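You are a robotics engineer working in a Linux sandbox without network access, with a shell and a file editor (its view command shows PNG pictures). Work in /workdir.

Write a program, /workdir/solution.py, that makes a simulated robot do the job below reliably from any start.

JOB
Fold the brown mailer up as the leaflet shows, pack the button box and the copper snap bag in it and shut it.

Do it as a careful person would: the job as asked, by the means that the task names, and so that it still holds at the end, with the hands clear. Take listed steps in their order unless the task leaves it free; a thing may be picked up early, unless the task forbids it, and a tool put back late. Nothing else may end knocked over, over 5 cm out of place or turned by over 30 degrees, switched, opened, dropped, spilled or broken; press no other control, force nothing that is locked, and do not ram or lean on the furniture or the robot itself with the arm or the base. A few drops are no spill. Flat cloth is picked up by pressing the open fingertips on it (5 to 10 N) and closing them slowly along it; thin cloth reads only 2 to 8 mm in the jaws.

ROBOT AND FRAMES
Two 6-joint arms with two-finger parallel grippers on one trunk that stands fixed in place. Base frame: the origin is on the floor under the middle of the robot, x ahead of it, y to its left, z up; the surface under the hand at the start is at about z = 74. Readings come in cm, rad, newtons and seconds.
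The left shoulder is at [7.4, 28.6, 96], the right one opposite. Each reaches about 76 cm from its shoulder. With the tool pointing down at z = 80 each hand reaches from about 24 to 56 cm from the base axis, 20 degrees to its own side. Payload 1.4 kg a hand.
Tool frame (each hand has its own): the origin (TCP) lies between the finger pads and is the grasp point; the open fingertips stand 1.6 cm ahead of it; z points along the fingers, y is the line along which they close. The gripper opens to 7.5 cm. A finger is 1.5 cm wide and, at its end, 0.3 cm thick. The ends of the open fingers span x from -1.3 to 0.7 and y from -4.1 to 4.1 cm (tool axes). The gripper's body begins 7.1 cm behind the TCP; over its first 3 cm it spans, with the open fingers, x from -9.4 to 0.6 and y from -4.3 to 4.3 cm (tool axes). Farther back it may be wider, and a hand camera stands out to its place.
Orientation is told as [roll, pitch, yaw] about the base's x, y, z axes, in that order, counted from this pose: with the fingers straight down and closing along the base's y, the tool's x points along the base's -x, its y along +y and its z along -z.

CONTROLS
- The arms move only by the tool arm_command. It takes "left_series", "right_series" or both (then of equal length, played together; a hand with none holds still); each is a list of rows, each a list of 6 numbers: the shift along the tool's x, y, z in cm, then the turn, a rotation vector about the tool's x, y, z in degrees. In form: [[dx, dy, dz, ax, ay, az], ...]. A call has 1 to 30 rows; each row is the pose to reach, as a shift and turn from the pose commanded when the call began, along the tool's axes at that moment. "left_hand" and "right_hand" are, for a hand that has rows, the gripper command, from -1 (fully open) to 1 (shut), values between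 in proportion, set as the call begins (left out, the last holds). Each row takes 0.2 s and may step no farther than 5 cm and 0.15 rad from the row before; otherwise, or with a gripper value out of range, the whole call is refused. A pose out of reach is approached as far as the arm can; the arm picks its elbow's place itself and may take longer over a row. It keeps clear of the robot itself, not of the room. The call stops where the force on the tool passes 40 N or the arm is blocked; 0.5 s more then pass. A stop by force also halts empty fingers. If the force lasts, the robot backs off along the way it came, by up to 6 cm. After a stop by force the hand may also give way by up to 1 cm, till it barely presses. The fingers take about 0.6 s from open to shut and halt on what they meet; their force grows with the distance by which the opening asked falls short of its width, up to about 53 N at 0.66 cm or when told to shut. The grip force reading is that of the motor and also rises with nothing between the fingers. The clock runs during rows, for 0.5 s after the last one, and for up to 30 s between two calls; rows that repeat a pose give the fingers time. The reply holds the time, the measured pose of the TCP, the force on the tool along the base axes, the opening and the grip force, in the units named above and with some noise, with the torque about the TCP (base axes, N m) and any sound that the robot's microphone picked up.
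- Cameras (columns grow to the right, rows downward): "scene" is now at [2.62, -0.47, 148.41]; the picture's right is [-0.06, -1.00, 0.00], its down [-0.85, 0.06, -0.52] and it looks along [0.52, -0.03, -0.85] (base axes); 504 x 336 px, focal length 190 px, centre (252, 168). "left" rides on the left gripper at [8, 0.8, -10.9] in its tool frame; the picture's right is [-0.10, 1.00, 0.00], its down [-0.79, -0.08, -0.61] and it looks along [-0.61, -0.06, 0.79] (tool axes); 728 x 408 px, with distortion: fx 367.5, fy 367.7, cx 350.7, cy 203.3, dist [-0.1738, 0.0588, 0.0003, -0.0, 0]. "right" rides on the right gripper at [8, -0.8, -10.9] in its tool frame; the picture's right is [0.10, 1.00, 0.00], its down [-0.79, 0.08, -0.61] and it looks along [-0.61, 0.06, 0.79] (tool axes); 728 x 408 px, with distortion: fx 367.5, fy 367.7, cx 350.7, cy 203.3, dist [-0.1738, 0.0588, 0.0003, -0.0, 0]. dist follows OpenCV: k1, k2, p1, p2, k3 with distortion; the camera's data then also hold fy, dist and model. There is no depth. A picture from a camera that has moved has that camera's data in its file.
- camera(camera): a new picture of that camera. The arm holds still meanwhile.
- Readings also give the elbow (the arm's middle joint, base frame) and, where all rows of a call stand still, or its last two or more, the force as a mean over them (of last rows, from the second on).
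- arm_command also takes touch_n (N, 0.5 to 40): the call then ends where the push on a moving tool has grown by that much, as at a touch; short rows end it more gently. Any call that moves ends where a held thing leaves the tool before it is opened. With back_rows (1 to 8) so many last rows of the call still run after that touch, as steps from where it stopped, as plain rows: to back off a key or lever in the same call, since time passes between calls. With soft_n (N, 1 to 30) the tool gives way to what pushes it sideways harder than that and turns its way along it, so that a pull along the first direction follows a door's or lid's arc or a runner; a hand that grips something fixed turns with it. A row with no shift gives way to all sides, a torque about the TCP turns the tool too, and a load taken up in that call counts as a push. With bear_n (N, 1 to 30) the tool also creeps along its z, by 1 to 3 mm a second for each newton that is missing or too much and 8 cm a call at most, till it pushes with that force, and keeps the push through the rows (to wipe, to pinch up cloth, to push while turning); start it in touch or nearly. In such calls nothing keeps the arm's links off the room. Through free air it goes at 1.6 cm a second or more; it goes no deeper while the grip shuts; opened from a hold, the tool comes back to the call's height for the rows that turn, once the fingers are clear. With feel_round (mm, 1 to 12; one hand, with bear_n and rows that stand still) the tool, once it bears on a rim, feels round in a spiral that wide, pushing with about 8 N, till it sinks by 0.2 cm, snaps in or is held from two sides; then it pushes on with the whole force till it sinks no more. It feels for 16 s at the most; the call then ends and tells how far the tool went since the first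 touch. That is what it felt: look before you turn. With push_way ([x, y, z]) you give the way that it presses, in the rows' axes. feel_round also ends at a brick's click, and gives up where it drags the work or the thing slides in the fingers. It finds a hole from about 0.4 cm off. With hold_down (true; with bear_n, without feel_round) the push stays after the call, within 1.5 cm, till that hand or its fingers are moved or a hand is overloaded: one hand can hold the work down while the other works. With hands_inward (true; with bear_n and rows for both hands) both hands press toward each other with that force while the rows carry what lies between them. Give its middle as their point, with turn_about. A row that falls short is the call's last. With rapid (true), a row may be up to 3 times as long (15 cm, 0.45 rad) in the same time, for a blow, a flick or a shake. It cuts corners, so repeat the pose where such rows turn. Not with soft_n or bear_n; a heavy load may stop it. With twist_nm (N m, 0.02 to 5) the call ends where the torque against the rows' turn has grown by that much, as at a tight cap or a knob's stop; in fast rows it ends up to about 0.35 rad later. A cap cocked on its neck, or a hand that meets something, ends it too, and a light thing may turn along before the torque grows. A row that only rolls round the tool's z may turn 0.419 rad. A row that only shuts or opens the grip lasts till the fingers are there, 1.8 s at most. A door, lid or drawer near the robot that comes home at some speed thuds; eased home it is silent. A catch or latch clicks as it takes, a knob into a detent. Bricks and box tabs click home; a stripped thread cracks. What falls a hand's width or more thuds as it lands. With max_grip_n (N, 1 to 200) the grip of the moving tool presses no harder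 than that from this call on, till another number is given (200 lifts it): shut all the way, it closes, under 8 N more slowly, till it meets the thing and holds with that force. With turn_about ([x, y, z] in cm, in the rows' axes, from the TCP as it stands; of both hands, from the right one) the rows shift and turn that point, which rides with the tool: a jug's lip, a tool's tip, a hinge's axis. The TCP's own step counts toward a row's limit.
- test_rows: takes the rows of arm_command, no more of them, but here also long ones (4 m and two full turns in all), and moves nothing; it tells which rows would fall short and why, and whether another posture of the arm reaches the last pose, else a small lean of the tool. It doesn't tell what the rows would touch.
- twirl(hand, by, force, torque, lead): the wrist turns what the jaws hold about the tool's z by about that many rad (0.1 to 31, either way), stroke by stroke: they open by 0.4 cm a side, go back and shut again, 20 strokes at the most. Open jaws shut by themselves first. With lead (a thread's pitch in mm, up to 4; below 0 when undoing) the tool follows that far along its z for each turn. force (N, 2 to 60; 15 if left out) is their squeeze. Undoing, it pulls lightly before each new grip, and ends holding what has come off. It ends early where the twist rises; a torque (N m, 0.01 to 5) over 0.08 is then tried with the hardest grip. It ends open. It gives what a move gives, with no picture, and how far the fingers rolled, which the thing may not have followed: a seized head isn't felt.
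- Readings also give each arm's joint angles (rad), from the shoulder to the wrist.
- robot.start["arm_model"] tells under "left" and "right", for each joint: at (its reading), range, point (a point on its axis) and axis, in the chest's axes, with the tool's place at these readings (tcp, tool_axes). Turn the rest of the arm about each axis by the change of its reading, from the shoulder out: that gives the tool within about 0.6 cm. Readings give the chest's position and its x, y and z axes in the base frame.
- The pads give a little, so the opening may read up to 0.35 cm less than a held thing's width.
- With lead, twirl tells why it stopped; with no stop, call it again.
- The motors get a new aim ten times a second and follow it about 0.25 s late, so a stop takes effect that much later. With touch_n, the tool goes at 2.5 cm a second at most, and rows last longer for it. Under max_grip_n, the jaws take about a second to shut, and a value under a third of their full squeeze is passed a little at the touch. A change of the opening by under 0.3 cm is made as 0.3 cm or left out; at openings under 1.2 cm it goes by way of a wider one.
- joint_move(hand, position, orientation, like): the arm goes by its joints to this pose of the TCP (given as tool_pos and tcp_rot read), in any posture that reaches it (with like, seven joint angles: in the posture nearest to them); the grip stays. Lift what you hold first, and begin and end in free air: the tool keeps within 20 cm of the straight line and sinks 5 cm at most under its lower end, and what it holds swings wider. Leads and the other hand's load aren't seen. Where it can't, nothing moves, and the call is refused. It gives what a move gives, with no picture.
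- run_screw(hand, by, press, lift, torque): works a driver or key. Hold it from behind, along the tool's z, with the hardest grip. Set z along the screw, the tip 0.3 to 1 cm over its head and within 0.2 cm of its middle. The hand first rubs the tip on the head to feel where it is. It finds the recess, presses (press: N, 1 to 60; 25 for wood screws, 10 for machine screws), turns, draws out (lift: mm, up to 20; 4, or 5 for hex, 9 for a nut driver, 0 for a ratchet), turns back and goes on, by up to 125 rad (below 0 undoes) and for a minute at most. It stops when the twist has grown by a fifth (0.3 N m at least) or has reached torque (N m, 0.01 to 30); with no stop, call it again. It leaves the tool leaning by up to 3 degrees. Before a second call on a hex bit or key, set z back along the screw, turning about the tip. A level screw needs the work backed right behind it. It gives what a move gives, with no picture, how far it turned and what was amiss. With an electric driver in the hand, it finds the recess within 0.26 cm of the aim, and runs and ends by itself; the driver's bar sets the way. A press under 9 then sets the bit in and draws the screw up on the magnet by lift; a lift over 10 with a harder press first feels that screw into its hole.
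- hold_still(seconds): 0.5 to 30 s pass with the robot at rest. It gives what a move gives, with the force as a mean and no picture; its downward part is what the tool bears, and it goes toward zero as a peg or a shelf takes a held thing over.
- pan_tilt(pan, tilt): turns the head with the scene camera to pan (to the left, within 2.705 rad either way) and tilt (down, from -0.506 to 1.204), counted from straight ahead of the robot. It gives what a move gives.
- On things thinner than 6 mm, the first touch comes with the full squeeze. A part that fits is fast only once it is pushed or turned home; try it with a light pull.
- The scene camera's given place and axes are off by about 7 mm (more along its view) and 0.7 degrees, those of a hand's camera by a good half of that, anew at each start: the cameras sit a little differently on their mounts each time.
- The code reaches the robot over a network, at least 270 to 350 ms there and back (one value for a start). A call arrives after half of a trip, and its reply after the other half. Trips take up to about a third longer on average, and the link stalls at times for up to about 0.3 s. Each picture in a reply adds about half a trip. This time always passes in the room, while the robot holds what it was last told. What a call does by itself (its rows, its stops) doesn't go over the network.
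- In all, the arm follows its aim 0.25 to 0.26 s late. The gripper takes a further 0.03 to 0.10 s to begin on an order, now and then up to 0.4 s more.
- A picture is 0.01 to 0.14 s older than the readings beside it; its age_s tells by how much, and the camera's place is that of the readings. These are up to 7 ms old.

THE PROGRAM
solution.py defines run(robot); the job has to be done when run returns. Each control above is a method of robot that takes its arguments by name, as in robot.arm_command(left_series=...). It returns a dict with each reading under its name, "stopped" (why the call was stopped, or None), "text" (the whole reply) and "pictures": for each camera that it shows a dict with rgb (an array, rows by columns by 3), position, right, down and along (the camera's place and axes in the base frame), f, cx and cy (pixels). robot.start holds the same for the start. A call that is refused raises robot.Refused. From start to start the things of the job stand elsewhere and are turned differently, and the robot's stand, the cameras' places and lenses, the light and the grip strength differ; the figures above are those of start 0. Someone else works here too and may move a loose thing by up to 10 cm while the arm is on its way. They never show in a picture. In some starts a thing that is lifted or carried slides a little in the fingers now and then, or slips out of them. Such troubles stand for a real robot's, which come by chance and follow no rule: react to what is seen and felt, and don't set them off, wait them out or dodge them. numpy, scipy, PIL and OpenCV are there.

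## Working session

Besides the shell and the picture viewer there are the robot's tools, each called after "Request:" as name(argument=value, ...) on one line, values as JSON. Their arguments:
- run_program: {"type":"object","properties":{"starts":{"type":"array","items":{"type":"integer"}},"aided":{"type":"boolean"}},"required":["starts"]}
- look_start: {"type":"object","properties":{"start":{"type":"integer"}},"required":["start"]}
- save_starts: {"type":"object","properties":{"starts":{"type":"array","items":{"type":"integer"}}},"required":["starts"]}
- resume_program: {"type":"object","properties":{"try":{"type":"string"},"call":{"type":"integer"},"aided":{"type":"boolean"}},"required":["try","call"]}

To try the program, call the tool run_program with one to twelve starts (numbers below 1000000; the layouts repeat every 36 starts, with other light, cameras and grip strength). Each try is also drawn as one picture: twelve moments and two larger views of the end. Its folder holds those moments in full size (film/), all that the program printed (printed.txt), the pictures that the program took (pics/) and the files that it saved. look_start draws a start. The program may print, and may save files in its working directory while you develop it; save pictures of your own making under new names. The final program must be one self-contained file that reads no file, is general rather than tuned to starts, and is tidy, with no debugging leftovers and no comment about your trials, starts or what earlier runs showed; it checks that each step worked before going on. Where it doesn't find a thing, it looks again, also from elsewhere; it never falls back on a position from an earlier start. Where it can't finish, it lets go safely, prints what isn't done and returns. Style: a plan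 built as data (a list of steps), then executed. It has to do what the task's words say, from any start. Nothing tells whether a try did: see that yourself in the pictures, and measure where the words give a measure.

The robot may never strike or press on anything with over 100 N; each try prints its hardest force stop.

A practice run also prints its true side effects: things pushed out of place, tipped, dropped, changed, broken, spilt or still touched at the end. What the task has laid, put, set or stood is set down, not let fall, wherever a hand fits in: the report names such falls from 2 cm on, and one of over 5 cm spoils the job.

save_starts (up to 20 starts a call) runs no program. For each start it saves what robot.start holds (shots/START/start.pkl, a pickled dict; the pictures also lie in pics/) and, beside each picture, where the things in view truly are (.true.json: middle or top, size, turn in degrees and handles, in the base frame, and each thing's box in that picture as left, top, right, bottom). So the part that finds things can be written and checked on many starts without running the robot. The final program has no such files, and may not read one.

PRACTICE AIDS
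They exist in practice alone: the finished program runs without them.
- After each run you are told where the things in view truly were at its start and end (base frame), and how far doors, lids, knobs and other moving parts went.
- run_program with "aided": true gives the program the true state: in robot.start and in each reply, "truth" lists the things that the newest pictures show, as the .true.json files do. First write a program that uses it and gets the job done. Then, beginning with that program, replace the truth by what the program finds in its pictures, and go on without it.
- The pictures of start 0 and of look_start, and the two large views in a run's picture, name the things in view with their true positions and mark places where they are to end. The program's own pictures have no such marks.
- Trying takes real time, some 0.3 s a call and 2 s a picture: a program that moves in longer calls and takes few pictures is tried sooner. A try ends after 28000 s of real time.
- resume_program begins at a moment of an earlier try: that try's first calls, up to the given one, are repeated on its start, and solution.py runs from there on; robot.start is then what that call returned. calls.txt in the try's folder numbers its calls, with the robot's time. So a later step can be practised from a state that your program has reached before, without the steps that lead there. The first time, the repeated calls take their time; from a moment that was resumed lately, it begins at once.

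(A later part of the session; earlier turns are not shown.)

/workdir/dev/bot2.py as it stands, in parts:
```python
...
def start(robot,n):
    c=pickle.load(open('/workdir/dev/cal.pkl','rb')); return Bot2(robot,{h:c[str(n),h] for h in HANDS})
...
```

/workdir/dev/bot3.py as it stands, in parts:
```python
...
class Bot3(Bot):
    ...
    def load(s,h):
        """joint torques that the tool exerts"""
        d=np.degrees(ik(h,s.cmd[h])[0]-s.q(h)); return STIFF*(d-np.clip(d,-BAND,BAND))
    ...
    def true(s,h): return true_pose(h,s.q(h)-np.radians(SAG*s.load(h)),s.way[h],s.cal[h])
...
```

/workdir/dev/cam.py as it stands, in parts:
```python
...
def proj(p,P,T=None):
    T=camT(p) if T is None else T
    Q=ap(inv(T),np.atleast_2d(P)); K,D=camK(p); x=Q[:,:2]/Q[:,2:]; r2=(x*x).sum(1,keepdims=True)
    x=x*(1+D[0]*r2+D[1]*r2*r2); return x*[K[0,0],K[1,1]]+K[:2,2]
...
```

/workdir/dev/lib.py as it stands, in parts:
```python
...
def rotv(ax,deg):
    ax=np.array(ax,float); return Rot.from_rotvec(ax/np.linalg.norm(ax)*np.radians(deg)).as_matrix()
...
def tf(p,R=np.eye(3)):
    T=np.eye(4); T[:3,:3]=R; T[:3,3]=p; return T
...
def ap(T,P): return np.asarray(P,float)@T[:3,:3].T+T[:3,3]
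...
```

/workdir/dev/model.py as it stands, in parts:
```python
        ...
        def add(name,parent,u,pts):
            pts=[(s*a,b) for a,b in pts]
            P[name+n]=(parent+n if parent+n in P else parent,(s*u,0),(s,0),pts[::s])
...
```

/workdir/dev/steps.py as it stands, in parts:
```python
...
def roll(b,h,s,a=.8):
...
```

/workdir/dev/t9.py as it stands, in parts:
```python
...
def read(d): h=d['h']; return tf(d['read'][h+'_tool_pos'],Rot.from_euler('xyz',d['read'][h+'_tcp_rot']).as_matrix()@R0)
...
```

View /workdir/v/a.png

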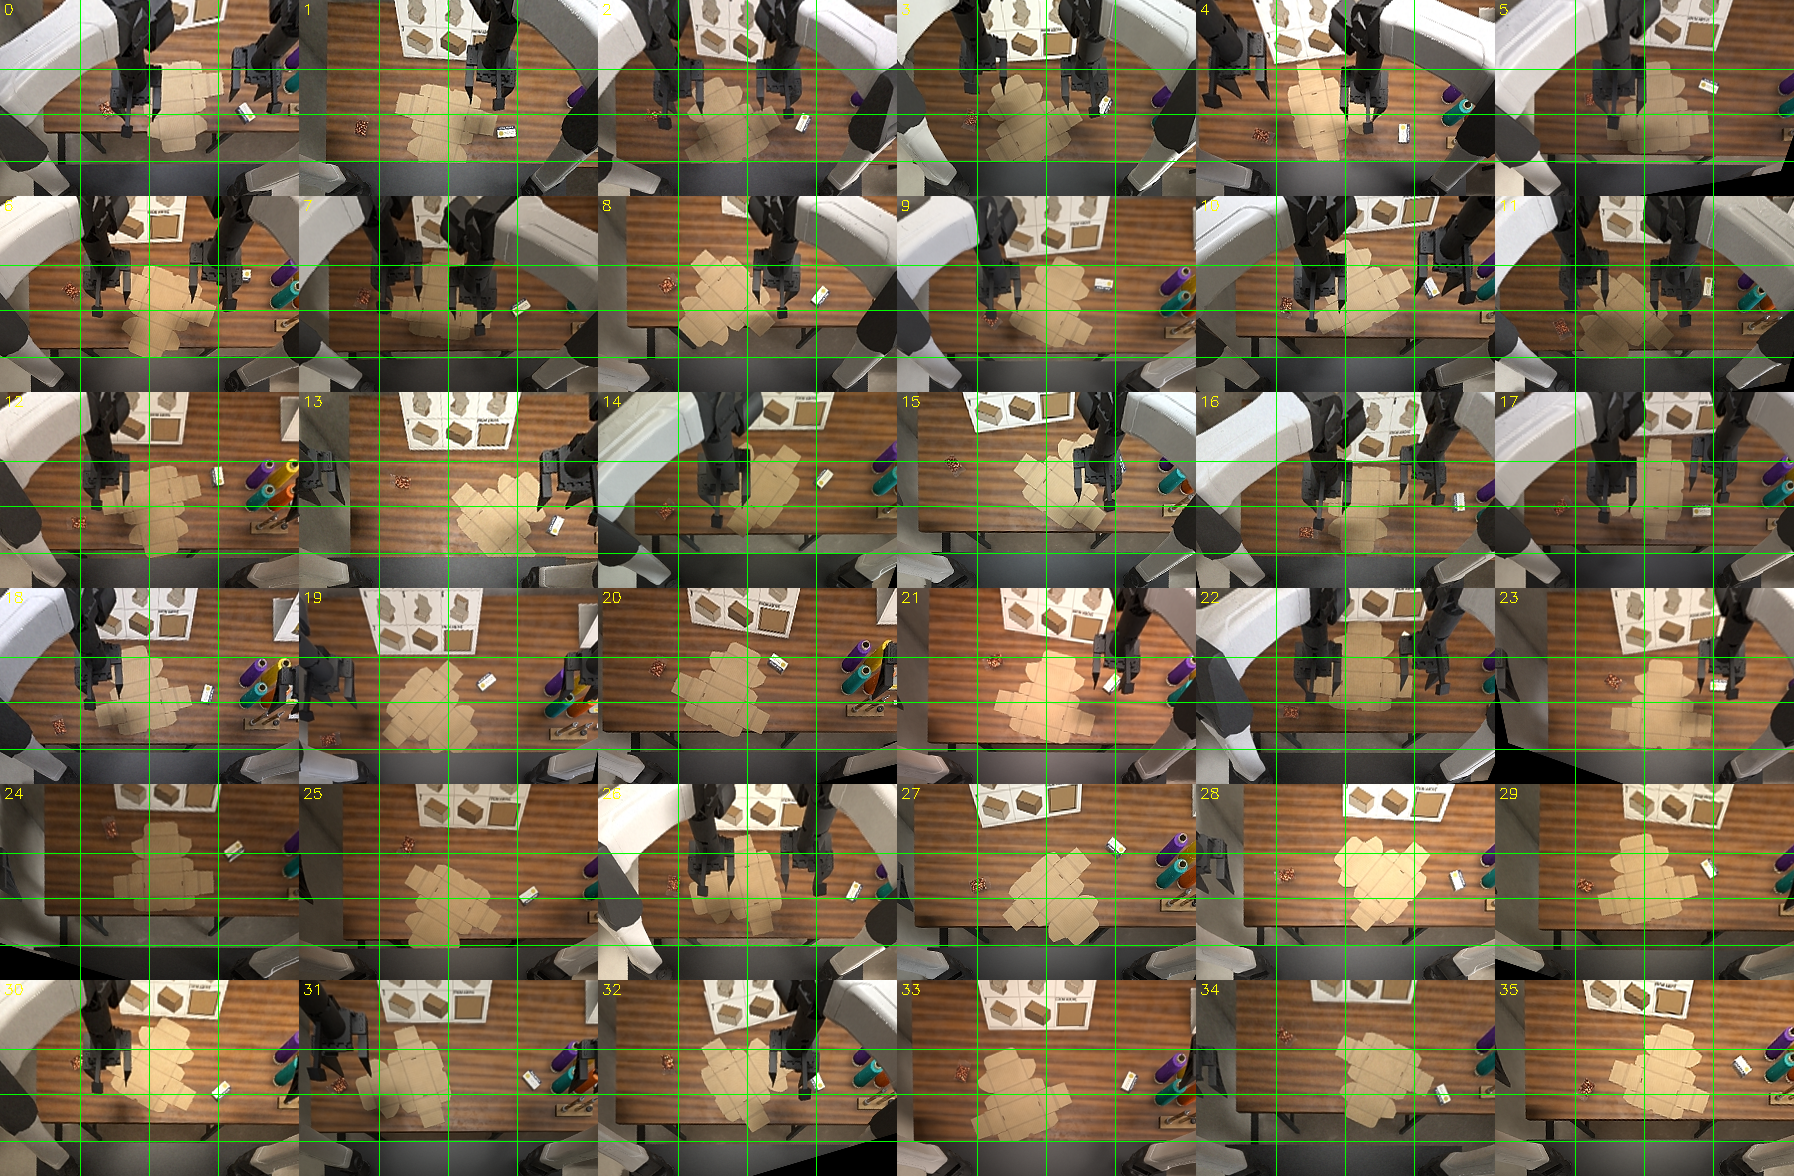

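```bash
cd /workdir; python - <<'EOF'
import pickle,json,glob,numpy as np
for n in (0,5,13,22,34):
    d=pickle.load(open(f'shots/{n}/start.pkl','rb')); print(n,d['chest position'],d['chest axes'][0],d['head pan, tilt'],d['left_tool_pos'],d['right_tool_pos'],d['pictures']['scene']['f'],d['pictures']['left']['f'],d['pictures']['left'].get('dist'))
print(d.keys()); print(d['pictures']['left'].keys())
f=glob.glob('shots/12/**/*scene.true.json',recursive=True)[0]
for t in json.load(open(f))['things']:
    if 'mailer ' not in t['name']: print({k:v for k,v in t.items() if k!='box'})
zs=set()
for n in range(36):
    f=glob.glob(f'shots/{n}/**/*scene.true.json',recursive=True)[0]
    for t in json.load(open(f))['things']:
        if t['name'] in('brown mailer','button box','copper snap bag'): zs.add((t['name'],round(t['centre'][2],1),tuple(t.get('size',[]))))
print(zs)
EOF
grep -h "held thing" runs/073_start31/*.txt | head -2; ls runs/073_start31 | head -30
```

```text
0 [-0.0, -0.01, 96.0] [1.0, -0.0004, 0.0] [-0.065, 1.025] [26.87, 4.18, 99.37] [34.62, -28.21, 95.29] 190.5 367.5 [-0.1738  0.0588  0.0003 -0.      0.    ]
5 [0.01, -0.01, 95.99] [1.0, -0.0004, 0.0] [0.173, 0.96] [26.88, 5.53, 100.72] [30.24, -55.1, 95.25] 255.5 367.5 [-0.1738  0.0588  0.0003 -0.      0.    ]
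13 [0.0, -0.01, 96.0] [1.0, 0.0, 0.0] [-0.286, 1.084] [31.36, 35.83, 95.13] [26.33, -29.27, 102.26] 198.8 367.5 [-0.1738  0.0588  0.0003 -0.      0.    ]
22 [0.02, 0.0, 96.01] [1.0, -0.0004, 0.0] [0.093, 1.005] [32.57, 8.14, 95.27] [34.33, -19.36, 95.21] 250.2 367.5 [-0.1738  0.0588  0.0003 -0.      0.    ]
34 [-0.01, -0.0, 96.01] [1.0, -0.0004, 0.0] [-0.045, 1.009] [29.78, 40.95, 95.19] [21.79, -50.94, 97.28] 215.0 367.5 [-0.1738  0.0588  0.0003 -0.      0.    ]
dict_keys(['stopped', 'text', 't', 'left_tool_pos', 'left_tcp_rot', 'left_wrist_force', 'left_wrist_torque', 'left_finger_gap', 'left_grasp_force', 'left_joint angles', 'left_elbow', 'right_tool_pos', 'right_tcp_rot', 'right_wrist_force', 'right_wrist_torque', 'right_finger_gap', 'right_grasp_force', 'right_joint angles', 'right_elbow', 'chest position', 'chest axes', 'head pan, tilt', 'pictures', 'arm_model'])
dict_keys(['position', 'right', 'down', 'along', 'f', 'cx', 'cy', 'fy', 'dist', 'model', 'age_s', 'rgb'])
{'name': 'brown mailer', 'centre': [46.1, -0.3, 74.1], 'size': [17.6, 10.3, 0.3], 'yaw': 101.0, 'tilt': 0, 'foot_top_z': [74.0, 74.3]}
{'name': 'button box', 'centre': [53.2, -28.8, 74.9], 'size': [7.5, 4.5, 1.8], 'yaw': 8.0, 'tilt': 0, 'foot_top_z': [74.0, 75.8]}
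{'name': 'copper snap bag', 'centre': [34.0, 31.4, 74.9], 'size': [5.1, 8.8, 1.7], 'yaw': 3.0, 'tilt': 1, 'foot_top_z': [73.9, 75.8]}
{'name': 'knurled mast rod', 'centre': [31.5, -46.0, 81.0], 'size': [2.5, 2.5, 11.2], 'yaw': -90.0, 'tilt': 0, 'foot_top_z': [75.4, 86.6]}
{'name': 'plain mast rod', 'centre': [31.5, -51.5, 81.0], 'size': [1.6, 1.6, 11.2], 'yaw': -90.0, 'tilt': 0, 'foot_top_z': [75.4, 86.6]}
{'name': 'peg block', 'centre': [31.5, -51.0, 75.2], 'size': [15.6, 5.0, 2.5], 'yaw': -90.0, 'tilt': 0, 'foot_top_z': [74.0, 76.5]}
{'name': 'black thumb nut', 'centre': [31.5, -56.5, 76.1], 'size': [2.5, 2.5, 1.4], 'yaw': -90.0, 'tilt': 0, 'foot_top_z': [75.4, 76.8]}
{'name': 'teal thread cone', 'centre': [41.5, -44.2, 79.6], 'size': [6.1, 6.1, 11.3], 'yaw': 120.0, 'tilt': 0, 'foot_top_z': [74.0, 85.3]}
{'name': 'orange thread cone', 'centre': [41.5, -53.5, 79.6], 'size': [6.1, 6.1, 11.3], 'yaw': -20.0, 'tilt': 0, 'foot_top_z': [74.0, 85.3]}
{('brown mailer', 74.1, (17.6, 10.3, 0.3)), ('copper snap bag', 74.9, (5.1, 8.8, 1.7)), ('button box', 74.9, (7.5, 4.5, 1.8))}
#45 t605.3  r pos[40.42 -1.84 84.08] err[2.47 1.65 3.75] rerr[ 3.95 -5.37  0.96] F[ 0.1 -0.2  1.6] gap3.89 stopped in row 1 (right hand): the held thing left the tool; the commanded pose is now the measured one
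calls.txt
film
film.png
log.txt
p003_scene.pkl
p036_scene.pkl
p051_scene.pkl
p053_scene.pkl
pics
printed.txt
rec.pk
solution.py
```

```bash
cd /workdir; cat > dev/t17.py <<'EOF'
for f in('lib','cam','model','fit'): exec(open(f'dev/{f}.py').read())
import json,glob
for n in range(0,36,2):
    d=pickle.load(open(f'shots/{n}/start.pkl','rb')); p=d['pictures']['scene']
    T={t['name']:t for t in json.load(open(glob.glob(f'shots/{n}/**/*scene.true.json',recursive=True)[0]))['things']}
    M=tf([*T['brown mailer']['centre'][:2],74.3],rotv([0,0,1],T['brown mailer']['yaw']))
    rgb=gaussian_filter(p['rgb'].astype(float),(1,1,0))+6
    def col(P):
        uv=proj(p,P).round().astype(int); ok=(uv>0).all(1)&(uv<[503,335]).all(1); c=rgb[uv[ok,1],uv[ok,0]]; return c[c[:,2]/c[:,0]<.78]
    c=col(ap(M,[(u,v,0) for u in range(-6,7) for v in range(-8,20)])); t=col([(x,y,74) for x in range(38,62) for y in list(range(-42,-30))+list(range(30,42))])
    f=lambda c:np.r_[np.percentile(c[:,1]/c[:,0],[5,50,95]),np.percentile(c[:,2]/c[:,0],[5,50,95]),np.median(c[:,0])]
    print(n,f(c),f(t))
EOF
python dev/t17.py; ls runs/*/p*_left.pkl runs/*/p*_right.pkl | sed 's/\/p[0-9].*//' | uniq -c; cat dev/t5.py
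```

```text
0 [  0.86   0.88   0.89   0.71   0.73   0.75 221.11] [  0.71   0.75   0.83   0.51   0.58   0.72 139.38]
2 [  0.82   0.84   0.85   0.64   0.65   0.67 172.41] [  0.69   0.72   0.81   0.48   0.54   0.7  128.95]
4 [  0.83   0.84   0.87   0.63   0.66   0.7  235.05] [  0.69   0.72   0.77   0.46   0.52   0.65 163.02]
6 [  0.8    0.8    0.81   0.56   0.58   0.59 205.04] [  0.63   0.67   0.81   0.4    0.45   0.66 136.96]
8 [  0.83   0.84   0.84   0.62   0.63   0.64 212.64] [  0.67   0.71   0.75   0.44   0.5    0.59 147.6 ]
10 [  0.86   0.87   0.89   0.68   0.7    0.73 217.87] [  0.71   0.74   0.81   0.49   0.55   0.65 130.01]
12 [  0.8    0.81   0.82   0.57   0.59   0.6  193.81] [  0.65   0.69   0.71   0.41   0.47   0.53 129.9 ]
14 [  0.85   0.85   0.9    0.58   0.59   0.7  178.45] [  0.68   0.72   0.78   0.4    0.46   0.6  117.73]
16 [  0.84   0.86   0.87   0.61   0.66   0.69 197.99] [  0.69   0.72   0.83   0.45   0.5    0.7  118.81]
18 [  0.85   0.85   0.86   0.67   0.69   0.7  204.26] [  0.69   0.72   0.76   0.48   0.55   0.63 130.72]
20 [  0.82   0.82   0.83   0.61   0.62   0.63 189.57] [  0.65   0.7    0.77   0.44   0.5    0.6  124.79]
22 [  0.81   0.82   0.82   0.58   0.59   0.6  183.13] [  0.67   0.69   0.77   0.43   0.47   0.63 105.07]
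24 [  0.79   0.8    0.8    0.54   0.55   0.56 140.69] [ 0.66  0.68  0.7   0.39  0.43  0.49 86.66]
26 [  0.8    0.82   0.83   0.56   0.59   0.61 204.16] [  0.65   0.69   0.75   0.4    0.46   0.58 134.87]
28 [  0.85   0.89   0.91   0.65   0.68   0.7  260.08] [  0.68   0.71   0.9    0.44   0.5    0.69 173.54]
30 [  0.82   0.85   0.86   0.58   0.61   0.63 249.12] [  0.66   0.69   0.73   0.4    0.44   0.53 163.24]
32 [  0.85   0.85   0.87   0.64   0.65   0.68 220.04] [  0.69   0.73   0.77   0.45   0.51   0.6  144.81]
34 [  0.85   0.85   0.86   0.64   0.65   0.66 199.64] [  0.7    0.72   0.85   0.46   0.5    0.65 127.57]
      5 runs/004_start21
      5 runs/005_start21
     10 runs/006_start21
      4 runs/007_start21
      4 runs/008_start21
      4 runs/009_start21
      3 runs/010_start21
      7 runs/011_start21
      5 runs/012_start21
      8 runs/013_start21
      7 runs/014_start21
      1 runs/015_start21
     44 runs/016_start21
     44 runs/016_start3
     44 runs/016_start31
      2 runs/017_start21
      2 runs/018_start21
      2 runs/019_start21
      1 runs/020_start21
      1 runs/021_start21
      1 runs/022_start31
      1 runs/023_start31
      4 runs/025_start21
      3 runs/035_start31
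      3 runs/044_start31
      1 runs/047_start31
      1 runs/048_start31
      3 runs/055_start31
      1 runs/060_start31
      1 runs/074_start31
for f in('lib','cam','model','fit'): exec(open(f'dev/{f}.py').read())
import glob,sys
out=[]
for run in sys.argv[1:]:
  for f in sorted(glob.glob(run+'/p*.pkl')):
    d=pickle.load(open(f,'rb')); p=d['pic']; tr={t['name']:t for t in d['truth']}
    if 'brown mailer' in tr: M,_=truth_state(tr)
    if d['cam']=='scene': continue
    t0=time.time(); v=View(p); C0=inv(M)@camT(p); model=lambda x:(C0@twist(x),{}); x=np.zeros(6); info=np.diag(1/np.array([1,1,1,3,3,3.])**2)
    v.learn(C0,{}); x,H,r=solve(v,model,x,0*x,info,v.shift(C0,{},60,6),20)
    for reach in (16,10,6,3,2):
        v.learn(*model(x)); m=v.match(*model(x),reach); x,H,r=solve(v,model,x,0*x,info,m,reach/3)
    C=M@model(x)[0]; D=C@inv(camT(p)); tcp=np.array(d['read'][d['cam']+'_tool_pos'])
    print(f[9:],len(r),v.seen,'%.2f'%np.median(np.abs(r)),'dtcp',ap(D,tcp)-tcp,'rot',Rot.from_matrix(D[:3,:3]).as_rotvec(degrees=True),'%.1f'%(time.time()-t0))
    out.append(dict(run=run,f=f,h=d['cam'],C=C,C0=camT(p),H=H,read=d['read'],n=len(r),seen=v.seen,res=np.median(np.abs(r)),M=M,m=m,r=r,pic={k:w for k,w in p.items() if k!='rgb'}))
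    cv2.imwrite('/tmp/o_'+f[9:].replace('/','_')[:-4]+'.png',overlay(v,*model(x),m)[...,::-1])
pickle.dump(out,open('dev/pnp.pkl','wb'))
```

```bash
mkdir -p /workdir/src; cd /workdir/src; cat > a_geom.py <<'EOF'
"""Fold a roll-end mailer from its flat blank, pack two things in it and shut it.

Lengths are in cm, angles in degrees (joint angles in rad), forces in N.  The mailer's frame has its
origin on the table under the middle of the bottom, u along the front wall and v towards the lid.
The arms are soft, so every move is an Aim: a true tool pose and the wrench to be exerted there.
"""
import itertools

import cv2
import numpy as np
from scipy.ndimage import gaussian_filter, map_coordinates
from scipy.spatial import cKDTree
from scipy.spatial.transform import Rotation

TABLE = 74.0
HANDS = ('left', 'right')
SIDE = {'left': -1, 'right': 1}
OTHER = {'left': 'right', 'right': 'left'}
X, Y, UP = np.eye(3)


class Trouble(Exception):
    """A move or a check went wrong."""


# ---------------------------------------------------------------------------------------- geometry

def sind(a):
    return np.sin(np.radians(a))


def cosd(a):
    return np.cos(np.radians(a))


def wrap(a):
    return (a + 180) % 360 - 180


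def unit(v):
    return np.asarray(v, float) / np.linalg.norm(v)


def cross(a, b):
    return np.array([a[1] * b[2] - a[2] * b[1], a[2] * b[0] - a[0] * b[2], a[0] * b[1] - a[1] * b[0]])


def polar(a):
    return np.array([cosd(a), sind(a)])


def rot(axis, a):
    x, y, z = unit(axis)
    K = np.array([[0, -z, y], [z, 0, -x], [-y, x, 0]])
    return np.eye(3) + sind(a) * K + (1 - cosd(a)) * K @ K


def pose(point, R=np.eye(3)):
    T = np.eye(4)
    T[:3, :3], T[:3, 3] = R, point
    return T


def on_table(x, y, yaw):
    return pose([x, y, TABLE], rot(UP, yaw))


def about(point, axis, a):
    """Turn by a about a line."""
    R = rot(axis, a)
    return pose(point - R @ point, R)


def inverse(T):
    return pose(-T[:3, :3].T @ T[:3, 3], T[:3, :3].T)


def apply(T, points):
    return np.asarray(points, float) @ T[:3, :3].T + T[:3, 3]


def frame(z, x):
    """Axes with this z and with x as near to the given x as can be."""
    z = unit(z)
    x = unit(x - z * np.dot(x, z))
    return np.column_stack([x, cross(z, x), z])


def twist(v):
    return pose(v[:3], Rotation.from_rotvec(v[3:6], degrees=True).as_matrix())


def untwist(T):
    return np.r_[T[:3, 3], Rotation.from_matrix(T[:3, :3]).as_rotvec(degrees=True)]


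def yaw_of(T):
    return np.degrees(np.arctan2(T[1, 0], T[0, 0]))


def inside(polygon, points):
    a, b = polygon[None], np.roll(polygon, -1, 0)[None]
    x, y = points[:, :1], points[:, 1:2]
    crossing = a[..., 0] + (y - a[..., 1]) * (b[..., 0] - a[..., 0]) / (b[..., 1] - a[..., 1] + 1e-12)
    return (((a[..., 1] > y) != (b[..., 1] > y)) & (x < crossing)).sum(1) % 2 == 1


def grid(*axes):
    return np.stack(np.meshgrid(*axes, indexing='ij'), -1).reshape(-1, len(axes))


EOF
cat > b_arm.py <<'EOF'
# ----------------------------------------------------------------------------------------- the arm

TOOL_DOWN = np.diag([-1., 1., -1.])
UPPER_ARM, FOREARM, ELBOW_BEND, WRIST_LINK = 26.4, 25.224, 0.2402, 7.4
WRIST_TO_TCP = np.array([4.4, 0, 16.63])
FINGERTIP = 1.6
JOINT_RANGE = np.array([[-2.583, 2.583], [-1.536, 2.059], [0.25, 3.054],
                        [-1.536, 1.536], [-1.536, 1.536], [-2.059, 2.059]])
STIFFNESS = np.array([1.3, 1.3, 1.3, 0.19, 0.19, 0.18])     # N m a degree, in the motors' control
SAG = np.array([0, 0.04, 0.03, 0.7, 0.65, 0])               # degrees a N m, unseen by the readings
PLAY = np.array([0.17, 0.04, 0, 0.02, 0.07, 0.05])          # degrees, unseen by the readings
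FRICTION = np.array([0.29, 0.82, 0.55, 0.45, 0.38, 0.47])   # degrees by which a moving joint trails


def arm_base(hand):
    return np.array([6., -30. * SIDE[hand], 96.])


def chain(hand, q):
    """Points on the six joint axes, the axes and the tool's pose."""
    ahead = np.array([np.cos(q[0]), np.sin(q[0]), 0])
    across = np.array([-ahead[1], ahead[0], 0])
    upper, fore, link = (np.sin(a) * ahead + np.cos(a) * UP
                         for a in (q[1], q[1] + q[2] - ELBOW_BEND, q[1] + q[2] + q[3]))
    points = np.cumsum([arm_base(hand), 2 * ahead, UPPER_ARM * upper, FOREARM * fore,
                        WRIST_LINK * link, 0 * UP], axis=0)
    z = link * np.cos(q[4]) + across * np.sin(q[4])
    x0 = cross(across, link)
    x = x0 * np.cos(q[5]) + cross(z, x0) * np.sin(q[5])
    R = np.column_stack([x, cross(z, x), z])
    return points, np.array([UP, across, across, across, -x0, z]), pose(points[4] + R @ WRIST_TO_TCP, R)


def forward(hand, q):
    return chain(hand, q)[2]


def joints_for(hand, T):
    """Joint angles for a tool pose, and by how many degrees they keep from their limits."""
    x, z = T[:3, 0], T[:3, 2]
    wrist = T[:3, 3] - T[:3, :3] @ WRIST_TO_TCP - arm_base(hand)
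    yaw = np.arctan2(wrist[1], wrist[0])
    ahead = np.array([np.cos(yaw), np.sin(yaw), 0])
    across = np.array([-ahead[1], ahead[0], 0])
    link = unit(z - across * (z @ across))
    out, up = (wrist - WRIST_LINK * link) @ ahead - 2, (wrist - WRIST_LINK * link)[2]
    span = np.hypot(out, up)
    bend = np.arccos(np.clip((span**2 - UPPER_ARM**2 - FOREARM**2) / (2 * UPPER_ARM * FOREARM), -1, 1))
    shoulder = np.arctan2(out, up) - np.arctan2(FOREARM * np.sin(bend), UPPER_ARM + FOREARM * np.cos(bend))
    pitch = np.arctan2(link @ ahead, link[2]) % (2 * np.pi) - shoulder - bend - ELBOW_BEND
    x0 = cross(across, link)
    q = np.array([yaw, shoulder, bend + ELBOW_BEND, pitch, np.arcsin(np.clip(z @ across, -1, 1)),
                  np.arctan2(cross(x0, x) @ z, x0 @ x)])
    margin = np.degrees(np.minimum(q - JOINT_RANGE[:, 0], JOINT_RANGE[:, 1] - q)).min()
    return q, min(margin, 8 * (UPPER_ARM + FOREARM - span))


def joint_torques(hand, q, wrench):
    """N m at the joints for a wrench (N, N cm) at the TCP."""
    points, axes, T = chain(hand, q)
    return (np.cross(axes, T[:3, 3] - points) @ wrench[:3] + axes @ wrench[3:]) / 100


def weight_torques(hand, q):
    points, axes, T = chain(hand, q)
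    middles = np.array([points[0], points[1:3].mean(0), points[2:4].mean(0), points[3:5].mean(0),
                        points[4], apply(T, [-3, 0, -10])])
    masses = np.array([0, 1.2, 1.0, 0.4, 0.4, 0.8])
    beyond = np.cumsum(masses[::-1])[::-1, None]
    levers = np.cumsum((masses[:, None] * middles)[::-1], axis=0)[::-1] - beyond * points
    return 0.0981 * (levers[:, 0] * axes[:, 1] - levers[:, 1] * axes[:, 0])


def true_pose(hand, q, way, errors):
    """Where the tool truly is at these readings; errors: six joint offsets and a twist of the stand."""
    bent = q + np.radians(errors[:6] + SAG * weight_torques(hand, q) - PLAY * way)
    return pose([35, 0, TABLE]) @ twist(errors[6:12]) @ pose([-35, 0, -TABLE]) @ forward(hand, bent)


def joint_path(hand, start, end, step=0.04):
    a, b = joints_for(hand, start)[0], joints_for(hand, end)[0]
    count = int(np.abs(b - a).max() / step) + 1
    return [forward(hand, a + (b - a) * k / count) for k in range(1, count)] + [end]


def rod(a, b, radius, rings):
    a, b = np.asarray(a, float), np.asarray(b, float)
    R = frame(b - a, np.eye(3)[np.abs(b - a).argmin()])
    ring = radius * polar(np.arange(0, 360, 36)).T @ R[:, :2].T
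    return np.vstack([a + (b - a) * t + ring for t in np.linspace(0, 1, rings)])


FINGER = np.array([(x, y, FINGERTIP - d) for d in np.linspace(0, 8.1, 8)
                   for x in np.linspace(0.7, -0.65 - 0.87 * d, 2 + int(d / 1.5))
                   for y in (0, np.interp(d, [0, 4.5, 7.5], [0.3, 1.2, 2.5]))])
RAIL = grid(np.linspace(-9.4, 0.6, 6), np.linspace(-4.3, 4.3, 5), [-7.1, -9.3])
GRIPPER_MOTOR = rod([-4.4, 0, -10], [-4.4, 0, -19.5], 3, 5)
CAMERA_ARM = np.vstack([rod([-1, 0, -12.6], [7, 0, -12.4], 0.7, 4), rod([8, 0, -11], [9.4, 0, -12.9], 1.8, 2)])


def arm_parts(hand, T, gap):
    """Points on the skin of an arm: one array for each convex part, the two fingers first."""
    points, axes, _ = chain(hand, joints_for(hand, T)[0])
    tool = [(FINGER + [0, gap / 2, 0]) * [1, s, 1] for s in (1, -1)]
    tool += [RAIL, GRIPPER_MOTOR, CAMERA_ARM - [0, 0.8 * SIDE[hand], 0]]
    return [apply(T, part) for part in tool] + [
        rod(points[4] + 4 * axes[4], points[4] + 9.5 * axes[4], 3, 3),
        rod(points[3] - 3.5 * axes[3], points[3] + 3.5 * axes[3], 3.2, 3),
        rod(points[3], points[2], 3.5, 8), rod(points[2], points[1], 4.5, 4)]


def arm_points(hand, T, gap):
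    return np.vstack(arm_parts(hand, T, gap))


def reach_margin(hand, T):
    """How far, in degrees or the like, a pose keeps from the joints' limits and from the trunk."""
    camera, wrist = apply(T, [[8.7, 0, -12], -WRIST_TO_TCP])
    trunk = min(max(camera[0] - 19.5, camera[2] - 91), T[0, 3] - 24, wrist[0] - 22)
    return min(joints_for(hand, T)[1], 5 * trunk)


class Aim:
    """A true tool pose, and the wrench (N, N cm about the TCP) that the tool is to exert there."""
    __array_ufunc__ = None

    def __init__(self, T, wrench=np.zeros(6)):
        self.T, self.wrench = T, wrench

    def __rmatmul__(self, M):
        return Aim(M @ self.T, (self.wrench.reshape(2, 3) @ M[:3, :3].T).ravel())

    def back(self, distance):
        """The same pose drawn back along the fingers, in free air."""
        return Aim(self.T @ pose([0, 0, -distance]))

    def up(self, height):
        return Aim(pose(height * UP) @ self.T)

    def steps_to(self, end, shift, turn):
        move = untwist(inverse(self.T) @ end.T)
        length = np.linalg.norm(move[:3]) + np.linalg.norm(end.wrench[:3] - self.wrench[:3]) / 4
        count = max(1, int(np.ceil(max(length / shift, np.linalg.norm(move[3:]) / turn) - 1e-6)))
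        return [Aim(self.T @ twist(move * k), self.wrench * (1 - k) + end.wrench * k)
                for k in np.arange(1, count + 1) / count]


def tip_aim(point, z, x, offset=0., force=(0, 0, 0)):
    """Aim that brings the fingertip which lies at offset along the tool's y to a point."""
    R = frame(z, x)
    lever = R @ [0, offset, FINGERTIP]
    return Aim(pose(point - lever, R), np.r_[force, cross(lever, force)])


def tip_on(point, z, x, force=0.):
    """Aim that sets the lowest corner of the shut fingers on a level surface and presses."""
    R = frame(z, x)
    return tip_aim(point + UP * (0.65 * abs(R[2, 0]) + 0.17 * abs(R[2, 1])), z, x, 0, -force * UP)


PARKED = {hand: Aim(pose([27, -38 * s, 97], rot(UP, -20 * s) @ rot(Y, -20) @ TOOL_DOWN))
          for hand, s in SIDE.items()}


EOF
cat > c_mailer.py <<'EOF'
# -------------------------------------------------------------------------------------- the mailer

CARD = 0.3
HALF_LENGTH, HALF_WIDTH = 8.83, 5.17
FRONT_EDGE, LID_CREASE, TUCK_CREASE, TUCK_EDGE = 11.21, 11.27, 21.2, 26.75
EAR_CREASE, WING_CREASE = 8.47, 7.73
LID_HINGE = np.array([0, 5.2, 6.25])
LID_DEPTH = TUCK_CREASE - LID_CREASE


def arc(u, v, radius, start, end):
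    return [tuple([u, v] + radius * polar(a)) for a in np.linspace(start, end, 5)]


def make_panels():
    """Name: parent, a point on the crease, the way across the crease, outline on the flat blank."""
    panels = {
        'bottom': (None, (0, 0), (0, 1), [(-8.83, -5.17), (8.83, -5.17), (8.83, 5.17), (-8.83, 5.17)]),
        'front': ('bottom', (0, -5.17), (0, -1), [(-8.5, -5.17), (-8.5, -11.21), *arc(0, -11.21, 1.12, 180, 0),
                                                  (8.5, -11.21), (8.5, -5.17)]),
        'back': ('bottom', (0, 5.17), (0, 1), [(-8.5, 5.17), (8.5, 5.17), (8.5, 11.3), (-8.5, 11.3)]),
        'lid': ('back', (0, 11.27), (0, 1), [(-7.73, 11.27), (7.73, 11.27), (7.73, 21.2), (-7.73, 21.2)]),
        'tuck': ('lid', (0, 21.2), (0, 1), [(7.29, 21.2), *arc(5.09, 24.55, 2.2, 0, 90),
                                            *arc(-5.09, 24.55, 2.2, 90, 180), (-7.29, 21.2)])}
    paired = {
        'outer': ('bottom', [(8.83, -5.33), (14.93, -5.33), (14.93, 5.33), (8.83, 5.33)]),
        'top': ('outer', [(14.93, -5.33), (15.6, -5.33), (15.6, 5.33), (14.93, 5.33)]),
        'inner': ('top', [(15.6, -4.94), (21.59, -4.65), (21.59, 4.65), (15.6, 4.94)]),
        'back ear': ('back', [(8.47, 5.6), (12.9, 5.6), (13.25, 5.95), (13.25, 9.6), (10.7, 11.02), (8.47, 11.19)]),
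        'front ear': ('front', [(8.47, -11.09), (10.7, -10.94), (13.23, -9.5), (13.23, -5.92), (12.9, -5.57),
                                (8.47, -5.57)]),
        'wing': ('lid', [(7.73, 11.6), (8.7, 11.8), (9.6, 12.15), (10.5, 12.8), (11.3, 13.6), (12.2, 14.77),
                         (12.95, 16.0), (12.95, 18.97), (7.73, 20.83)])}
    for hand, s in SIDE.items():
        for name, (parent, outline) in paired.items():
            parent = f'{hand} {parent}' if parent in paired else parent
            panels[f'{hand} {name}'] = (parent, (s * outline[0][0], 0), (s, 0), [(s * u, v) for u, v in outline][::s])
    return panels


PANELS = make_panels()
NAMES = list(PANELS)
PARENT = [-1] + [NAMES.index(PANELS[name][0]) for name in NAMES[1:]]
CREASE_POINT = np.array([[*p[1], 0.] for p in PANELS.values()])
CREASE_AXIS = np.array([[p[2][1], -p[2][0], 0.] for p in PANELS.values()])
OUTLINES = [np.array(p[3]) for p in PANELS.values()]


def panel_frames(folds):
    """Frames that take points of the flat blank to the folded mailer; folds: name -> angle."""
    frames = [pose([0, 0, CARD / 2])]
    for i in range(1, len(NAMES)):
        frames.append(frames[PARENT[i]] @ about(CREASE_POINT[i], CREASE_AXIS[i], folds.get(NAMES[i], 0)))
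    return np.array(frames)


def place_points(frames, owners, points):
    return np.einsum('nij,nj->ni', frames[owners, :3, :3], points) + frames[owners, :3, 3]


def make_skin():
    points = grid(np.arange(-21.5, 22, 0.6), np.arange(-11.1, 27, 0.6), [0.])
    found = [np.flatnonzero(inside(outline, points)) for outline in OUTLINES]
    return np.repeat(np.arange(len(NAMES)), [len(k) for k in found]), points[np.concatenate(found)]


SKIN_OWNER, SKIN = make_skin()


def mailer_points(M, folds):
    return apply(M, place_points(panel_frames(folds), SKIN_OWNER, SKIN))


EOF
cat > ../dev/t18.py <<'EOF'
old={}
for f in 'lib arm'.split(): exec(open(f'/workdir/dev/{f}.py').read(),old)
for f in 'a_geom b_arm c_mailer'.split(): exec(open(f'/workdir/src/{f}.py').read())
import time
q=np.array([.3,.5,1.5,.6,.4,-.7]); e=np.random.randn(12)
print(np.abs(forward('left',q)-old['fk']('left',q)).max(), joints_for('left',forward('left',q)), np.abs(true_pose('left',q,q,e)-old['true_pose']('left',q,q,e)).max())
print(np.abs(PARKED['left'].T-old['PARK']['left']).max(),np.abs(PARKED['right'].T-old['PARK']['right']).max(), np.abs(chain('left',q)[1]-old['chain']('left',q)[1]).max(),len(SKIN),len(arm_points('left',forward('left',q),3)))
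for f in (lambda:true_pose('left',q,q,e),lambda:joints_for('left',PARKED['left'].T),lambda:arm_points('left',PARKED['left'].T,3),lambda:panel_frames({})):
    t=time.time(); [f() for _ in range(100)]; print((time.time()-t)*10,'ms')
EOF
python ../dev/t18.py
```

```text
7.105427357601002e-15 (array([ 0.3,  0.5,  1.5,  0.6,  0.4, -0.7]), np.float64(53.628849624245035)) 1.4210854715202004e-14
2.220446049250313e-16 2.220446049250313e-16 0.0 2927 486
0.12882471084594727 ms
0.03905773162841797 ms
0.3017711639404297 ms
0.281527042388916 ms
```

```bash
cd /workdir; ls -la . src dev; wc -l src/* dev/*.py
```

```text
.:
total 80
drwxr-xr-x  9 agent agent  4096 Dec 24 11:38 .
drwxr-xr-x 22 root  root   4096 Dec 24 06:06 ..
drwxr-xr-x  2 agent agent  4096 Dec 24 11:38 dev
-rw-r--r--  1 agent agent  1004 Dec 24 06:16 kin.py
-rw-r--r--  1 agent agent   590 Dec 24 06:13 lay.py
drwxr-xr-x  2 agent agent  4096 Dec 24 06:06 pics
drwxr-xr-x 76 agent agent  4096 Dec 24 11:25 runs
drwxr-xr-x 38 agent agent  4096 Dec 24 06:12 shots
-rw-r--r--  1 agent agent 34161 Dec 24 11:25 solution.py
drwxr-xr-x  2 agent agent  4096 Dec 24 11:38 src
drwxr-xr-x  3 agent agent  4096 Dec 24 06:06 start0
drwxr-xr-x  2 agent agent  4096 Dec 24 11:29 v

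dev:
total 4000
drwxr-xr-x 2 agent agent    4096 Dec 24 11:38 .
drwxr-xr-x 9 agent agent    4096 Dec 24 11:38 ..
-rw-r--r-- 1 agent agent    1014 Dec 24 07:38 arm.py
-rw-r--r-- 1 agent agent    4706 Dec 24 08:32 bot2.py
-rw-r--r-- 1 agent agent    7021 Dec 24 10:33 bot3.py
-rw-r--r-- 1 agent agent    1227 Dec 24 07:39 cal.pkl
-rw-r--r-- 1 agent agent     877 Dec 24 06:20 cam.py
-rw-r--r-- 1 agent agent     591 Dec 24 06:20 e1.py
-rw-r--r-- 1 agent agent     381 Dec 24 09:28 e10.py
-rw-r--r-- 1 agent agent     524 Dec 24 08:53 e11.py
-rw-r--r-- 1 agent agent    1752 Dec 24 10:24 e12.py
-rw-r--r-- 1 agent agent     428 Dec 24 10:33 e13.py
-rw-r--r-- 1 agent agent     332 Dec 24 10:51 e14.py
-rw-r--r-- 1 agent agent     726 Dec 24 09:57 e15.py
-rw-r--r-- 1 agent agent     461 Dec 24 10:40 e16.py
-rw-r--r-- 1 agent agent     542 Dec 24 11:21 e17.py
-rw-r--r-- 1 agent agent     291 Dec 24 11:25 e18.py
-rw-r--r-- 1 agent agent     910 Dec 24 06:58 e2.py
-rw-r--r-- 1 agent agent    1243 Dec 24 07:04 e3.py
-rw-r--r-- 1 agent agent    1345 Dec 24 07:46 e4.py
-rw-r--r-- 1 agent agent    1120 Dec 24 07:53 e5.py
-rw-r--r-- 1 agent agent    1293 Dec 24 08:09 e6.py
-rw-r--r-- 1 agent agent     569 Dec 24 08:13 e7.py
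-rw-r--r-- 1 agent agent     673 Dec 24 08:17 e8.py
-rw-r--r-- 1 agent agent     342 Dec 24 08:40 e9.py
-rw-r--r-- 1 agent agent    5773 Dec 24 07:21 fit.py
-rw-r--r-- 1 agent agent     638 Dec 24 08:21 lay2.py
-rw-r--r-- 1 agent agent     659 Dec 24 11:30 lay3.py
-rw-r--r-- 1 agent agent    6994 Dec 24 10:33 lib.py
-rwxr-xr-x 1 agent agent      53 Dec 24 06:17 mk.sh
-rw-r--r-- 1 agent agent    2201 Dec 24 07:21 model.py
-rw-r--r-- 1 agent agent     667 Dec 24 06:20 mont.py
-rw-r--r-- 1 agent agent 2774978 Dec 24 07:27 pnp.pkl
-rw-r--r-- 1 agent agent 1066850 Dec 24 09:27 self.pkl
-rw-r--r-- 1 agent agent    2047 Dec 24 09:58 shape.py
-rw-r--r-- 1 agent agent     273 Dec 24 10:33 show.sh
-rw-r--r-- 1 agent agent   14593 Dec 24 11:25 steps.py
-rw-r--r-- 1 agent agent    1110 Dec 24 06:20 t1.py
-rw-r--r-- 1 agent agent     630 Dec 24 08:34 t10.py
-rw-r--r-- 1 agent agent     555 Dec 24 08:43 t11.py
-rw-r--r-- 1 agent agent     631 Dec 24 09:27 t12.py
-rw-r--r-- 1 agent agent    1194 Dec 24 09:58 t13.py
-rw-r--r-- 1 agent agent     756 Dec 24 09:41 t14.py
-rw-r--r-- 1 agent agent    1289 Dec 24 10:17 t15.py
-rw-r--r-- 1 agent agent     475 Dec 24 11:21 t16.py
-rw-r--r-- 1 agent agent     908 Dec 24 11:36 t17.py
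-rw-r--r-- 1 agent agent     858 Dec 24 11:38 t18.py
-rw-r--r-- 1 agent agent     591 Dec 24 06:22 t2.py
-rw-r--r-- 1 agent agent    2744 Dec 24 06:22 t3.py
-rw-r--r-- 1 agent agent    1118 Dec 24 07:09 t4.py
-rw-r--r-- 1 agent agent    1238 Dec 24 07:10 t5.py
-rw-r--r-- 1 agent agent    2575 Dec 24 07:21 t6.py
-rw-r--r-- 1 agent agent     880 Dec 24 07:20 t7.py
-rw-r--r-- 1 agent agent     870 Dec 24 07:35 t8.py
-rw-r--r-- 1 agent agent    1222 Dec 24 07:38 t9.py
-rw-r--r-- 1 agent agent     460 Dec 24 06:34 zoom.py

src:
total 24
drwxr-xr-x 2 agent agent 4096 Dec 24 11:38 .
drwxr-xr-x 9 agent agent 4096 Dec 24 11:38 ..
-rw-r--r-- 1 agent agent 2745 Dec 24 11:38 a_geom.py
-rw-r--r-- 1 agent agent 7585 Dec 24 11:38 b_arm.py
-rw-r--r-- 1 agent agent 3506 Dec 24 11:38 c_mailer.py
  111 src/a_geom.py
  164 src/b_arm.py
   73 src/c_mailer.py
   14 dev/arm.py
   75 dev/bot2.py
  102 dev/bot3.py
   12 dev/cam.py
    8 dev/e1.py
    5 dev/e10.py
   13 dev/e11.py
   26 dev/e12.py
    9 dev/e13.py
    7 dev/e14.py
   14 dev/e15.py
    7 dev/e16.py
    9 dev/e17.py
    3 dev/e18.py
   17 dev/e2.py
   20 dev/e3.py
   25 dev/e4.py
   19 dev/e5.py
   18 dev/e6.py
   10 dev/e7.py
   13 dev/e8.py
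    7 dev/e9.py
   89 dev/fit.py
   11 dev/lay2.py
   10 dev/lay3.py
  108 dev/lib.py
   33 dev/model.py
   14 dev/mont.py
   31 dev/shape.py
  220 dev/steps.py
   17 dev/t1.py
   12 dev/t10.py
   10 dev/t11.py
   14 dev/t12.py
   14 dev/t13.py
   12 dev/t14.py
   20 dev/t15.py
    6 dev/t16.py
   12 dev/t17.py
    9 dev/t18.py
   12 dev/t2.py
   41 dev/t3.py
   16 dev/t4.py
   17 dev/t5.py
   38 dev/t6.py
   16 dev/t7.py
   14 dev/t8.py
   16 dev/t9.py
    9 dev/zoom.py
 1602 total
```

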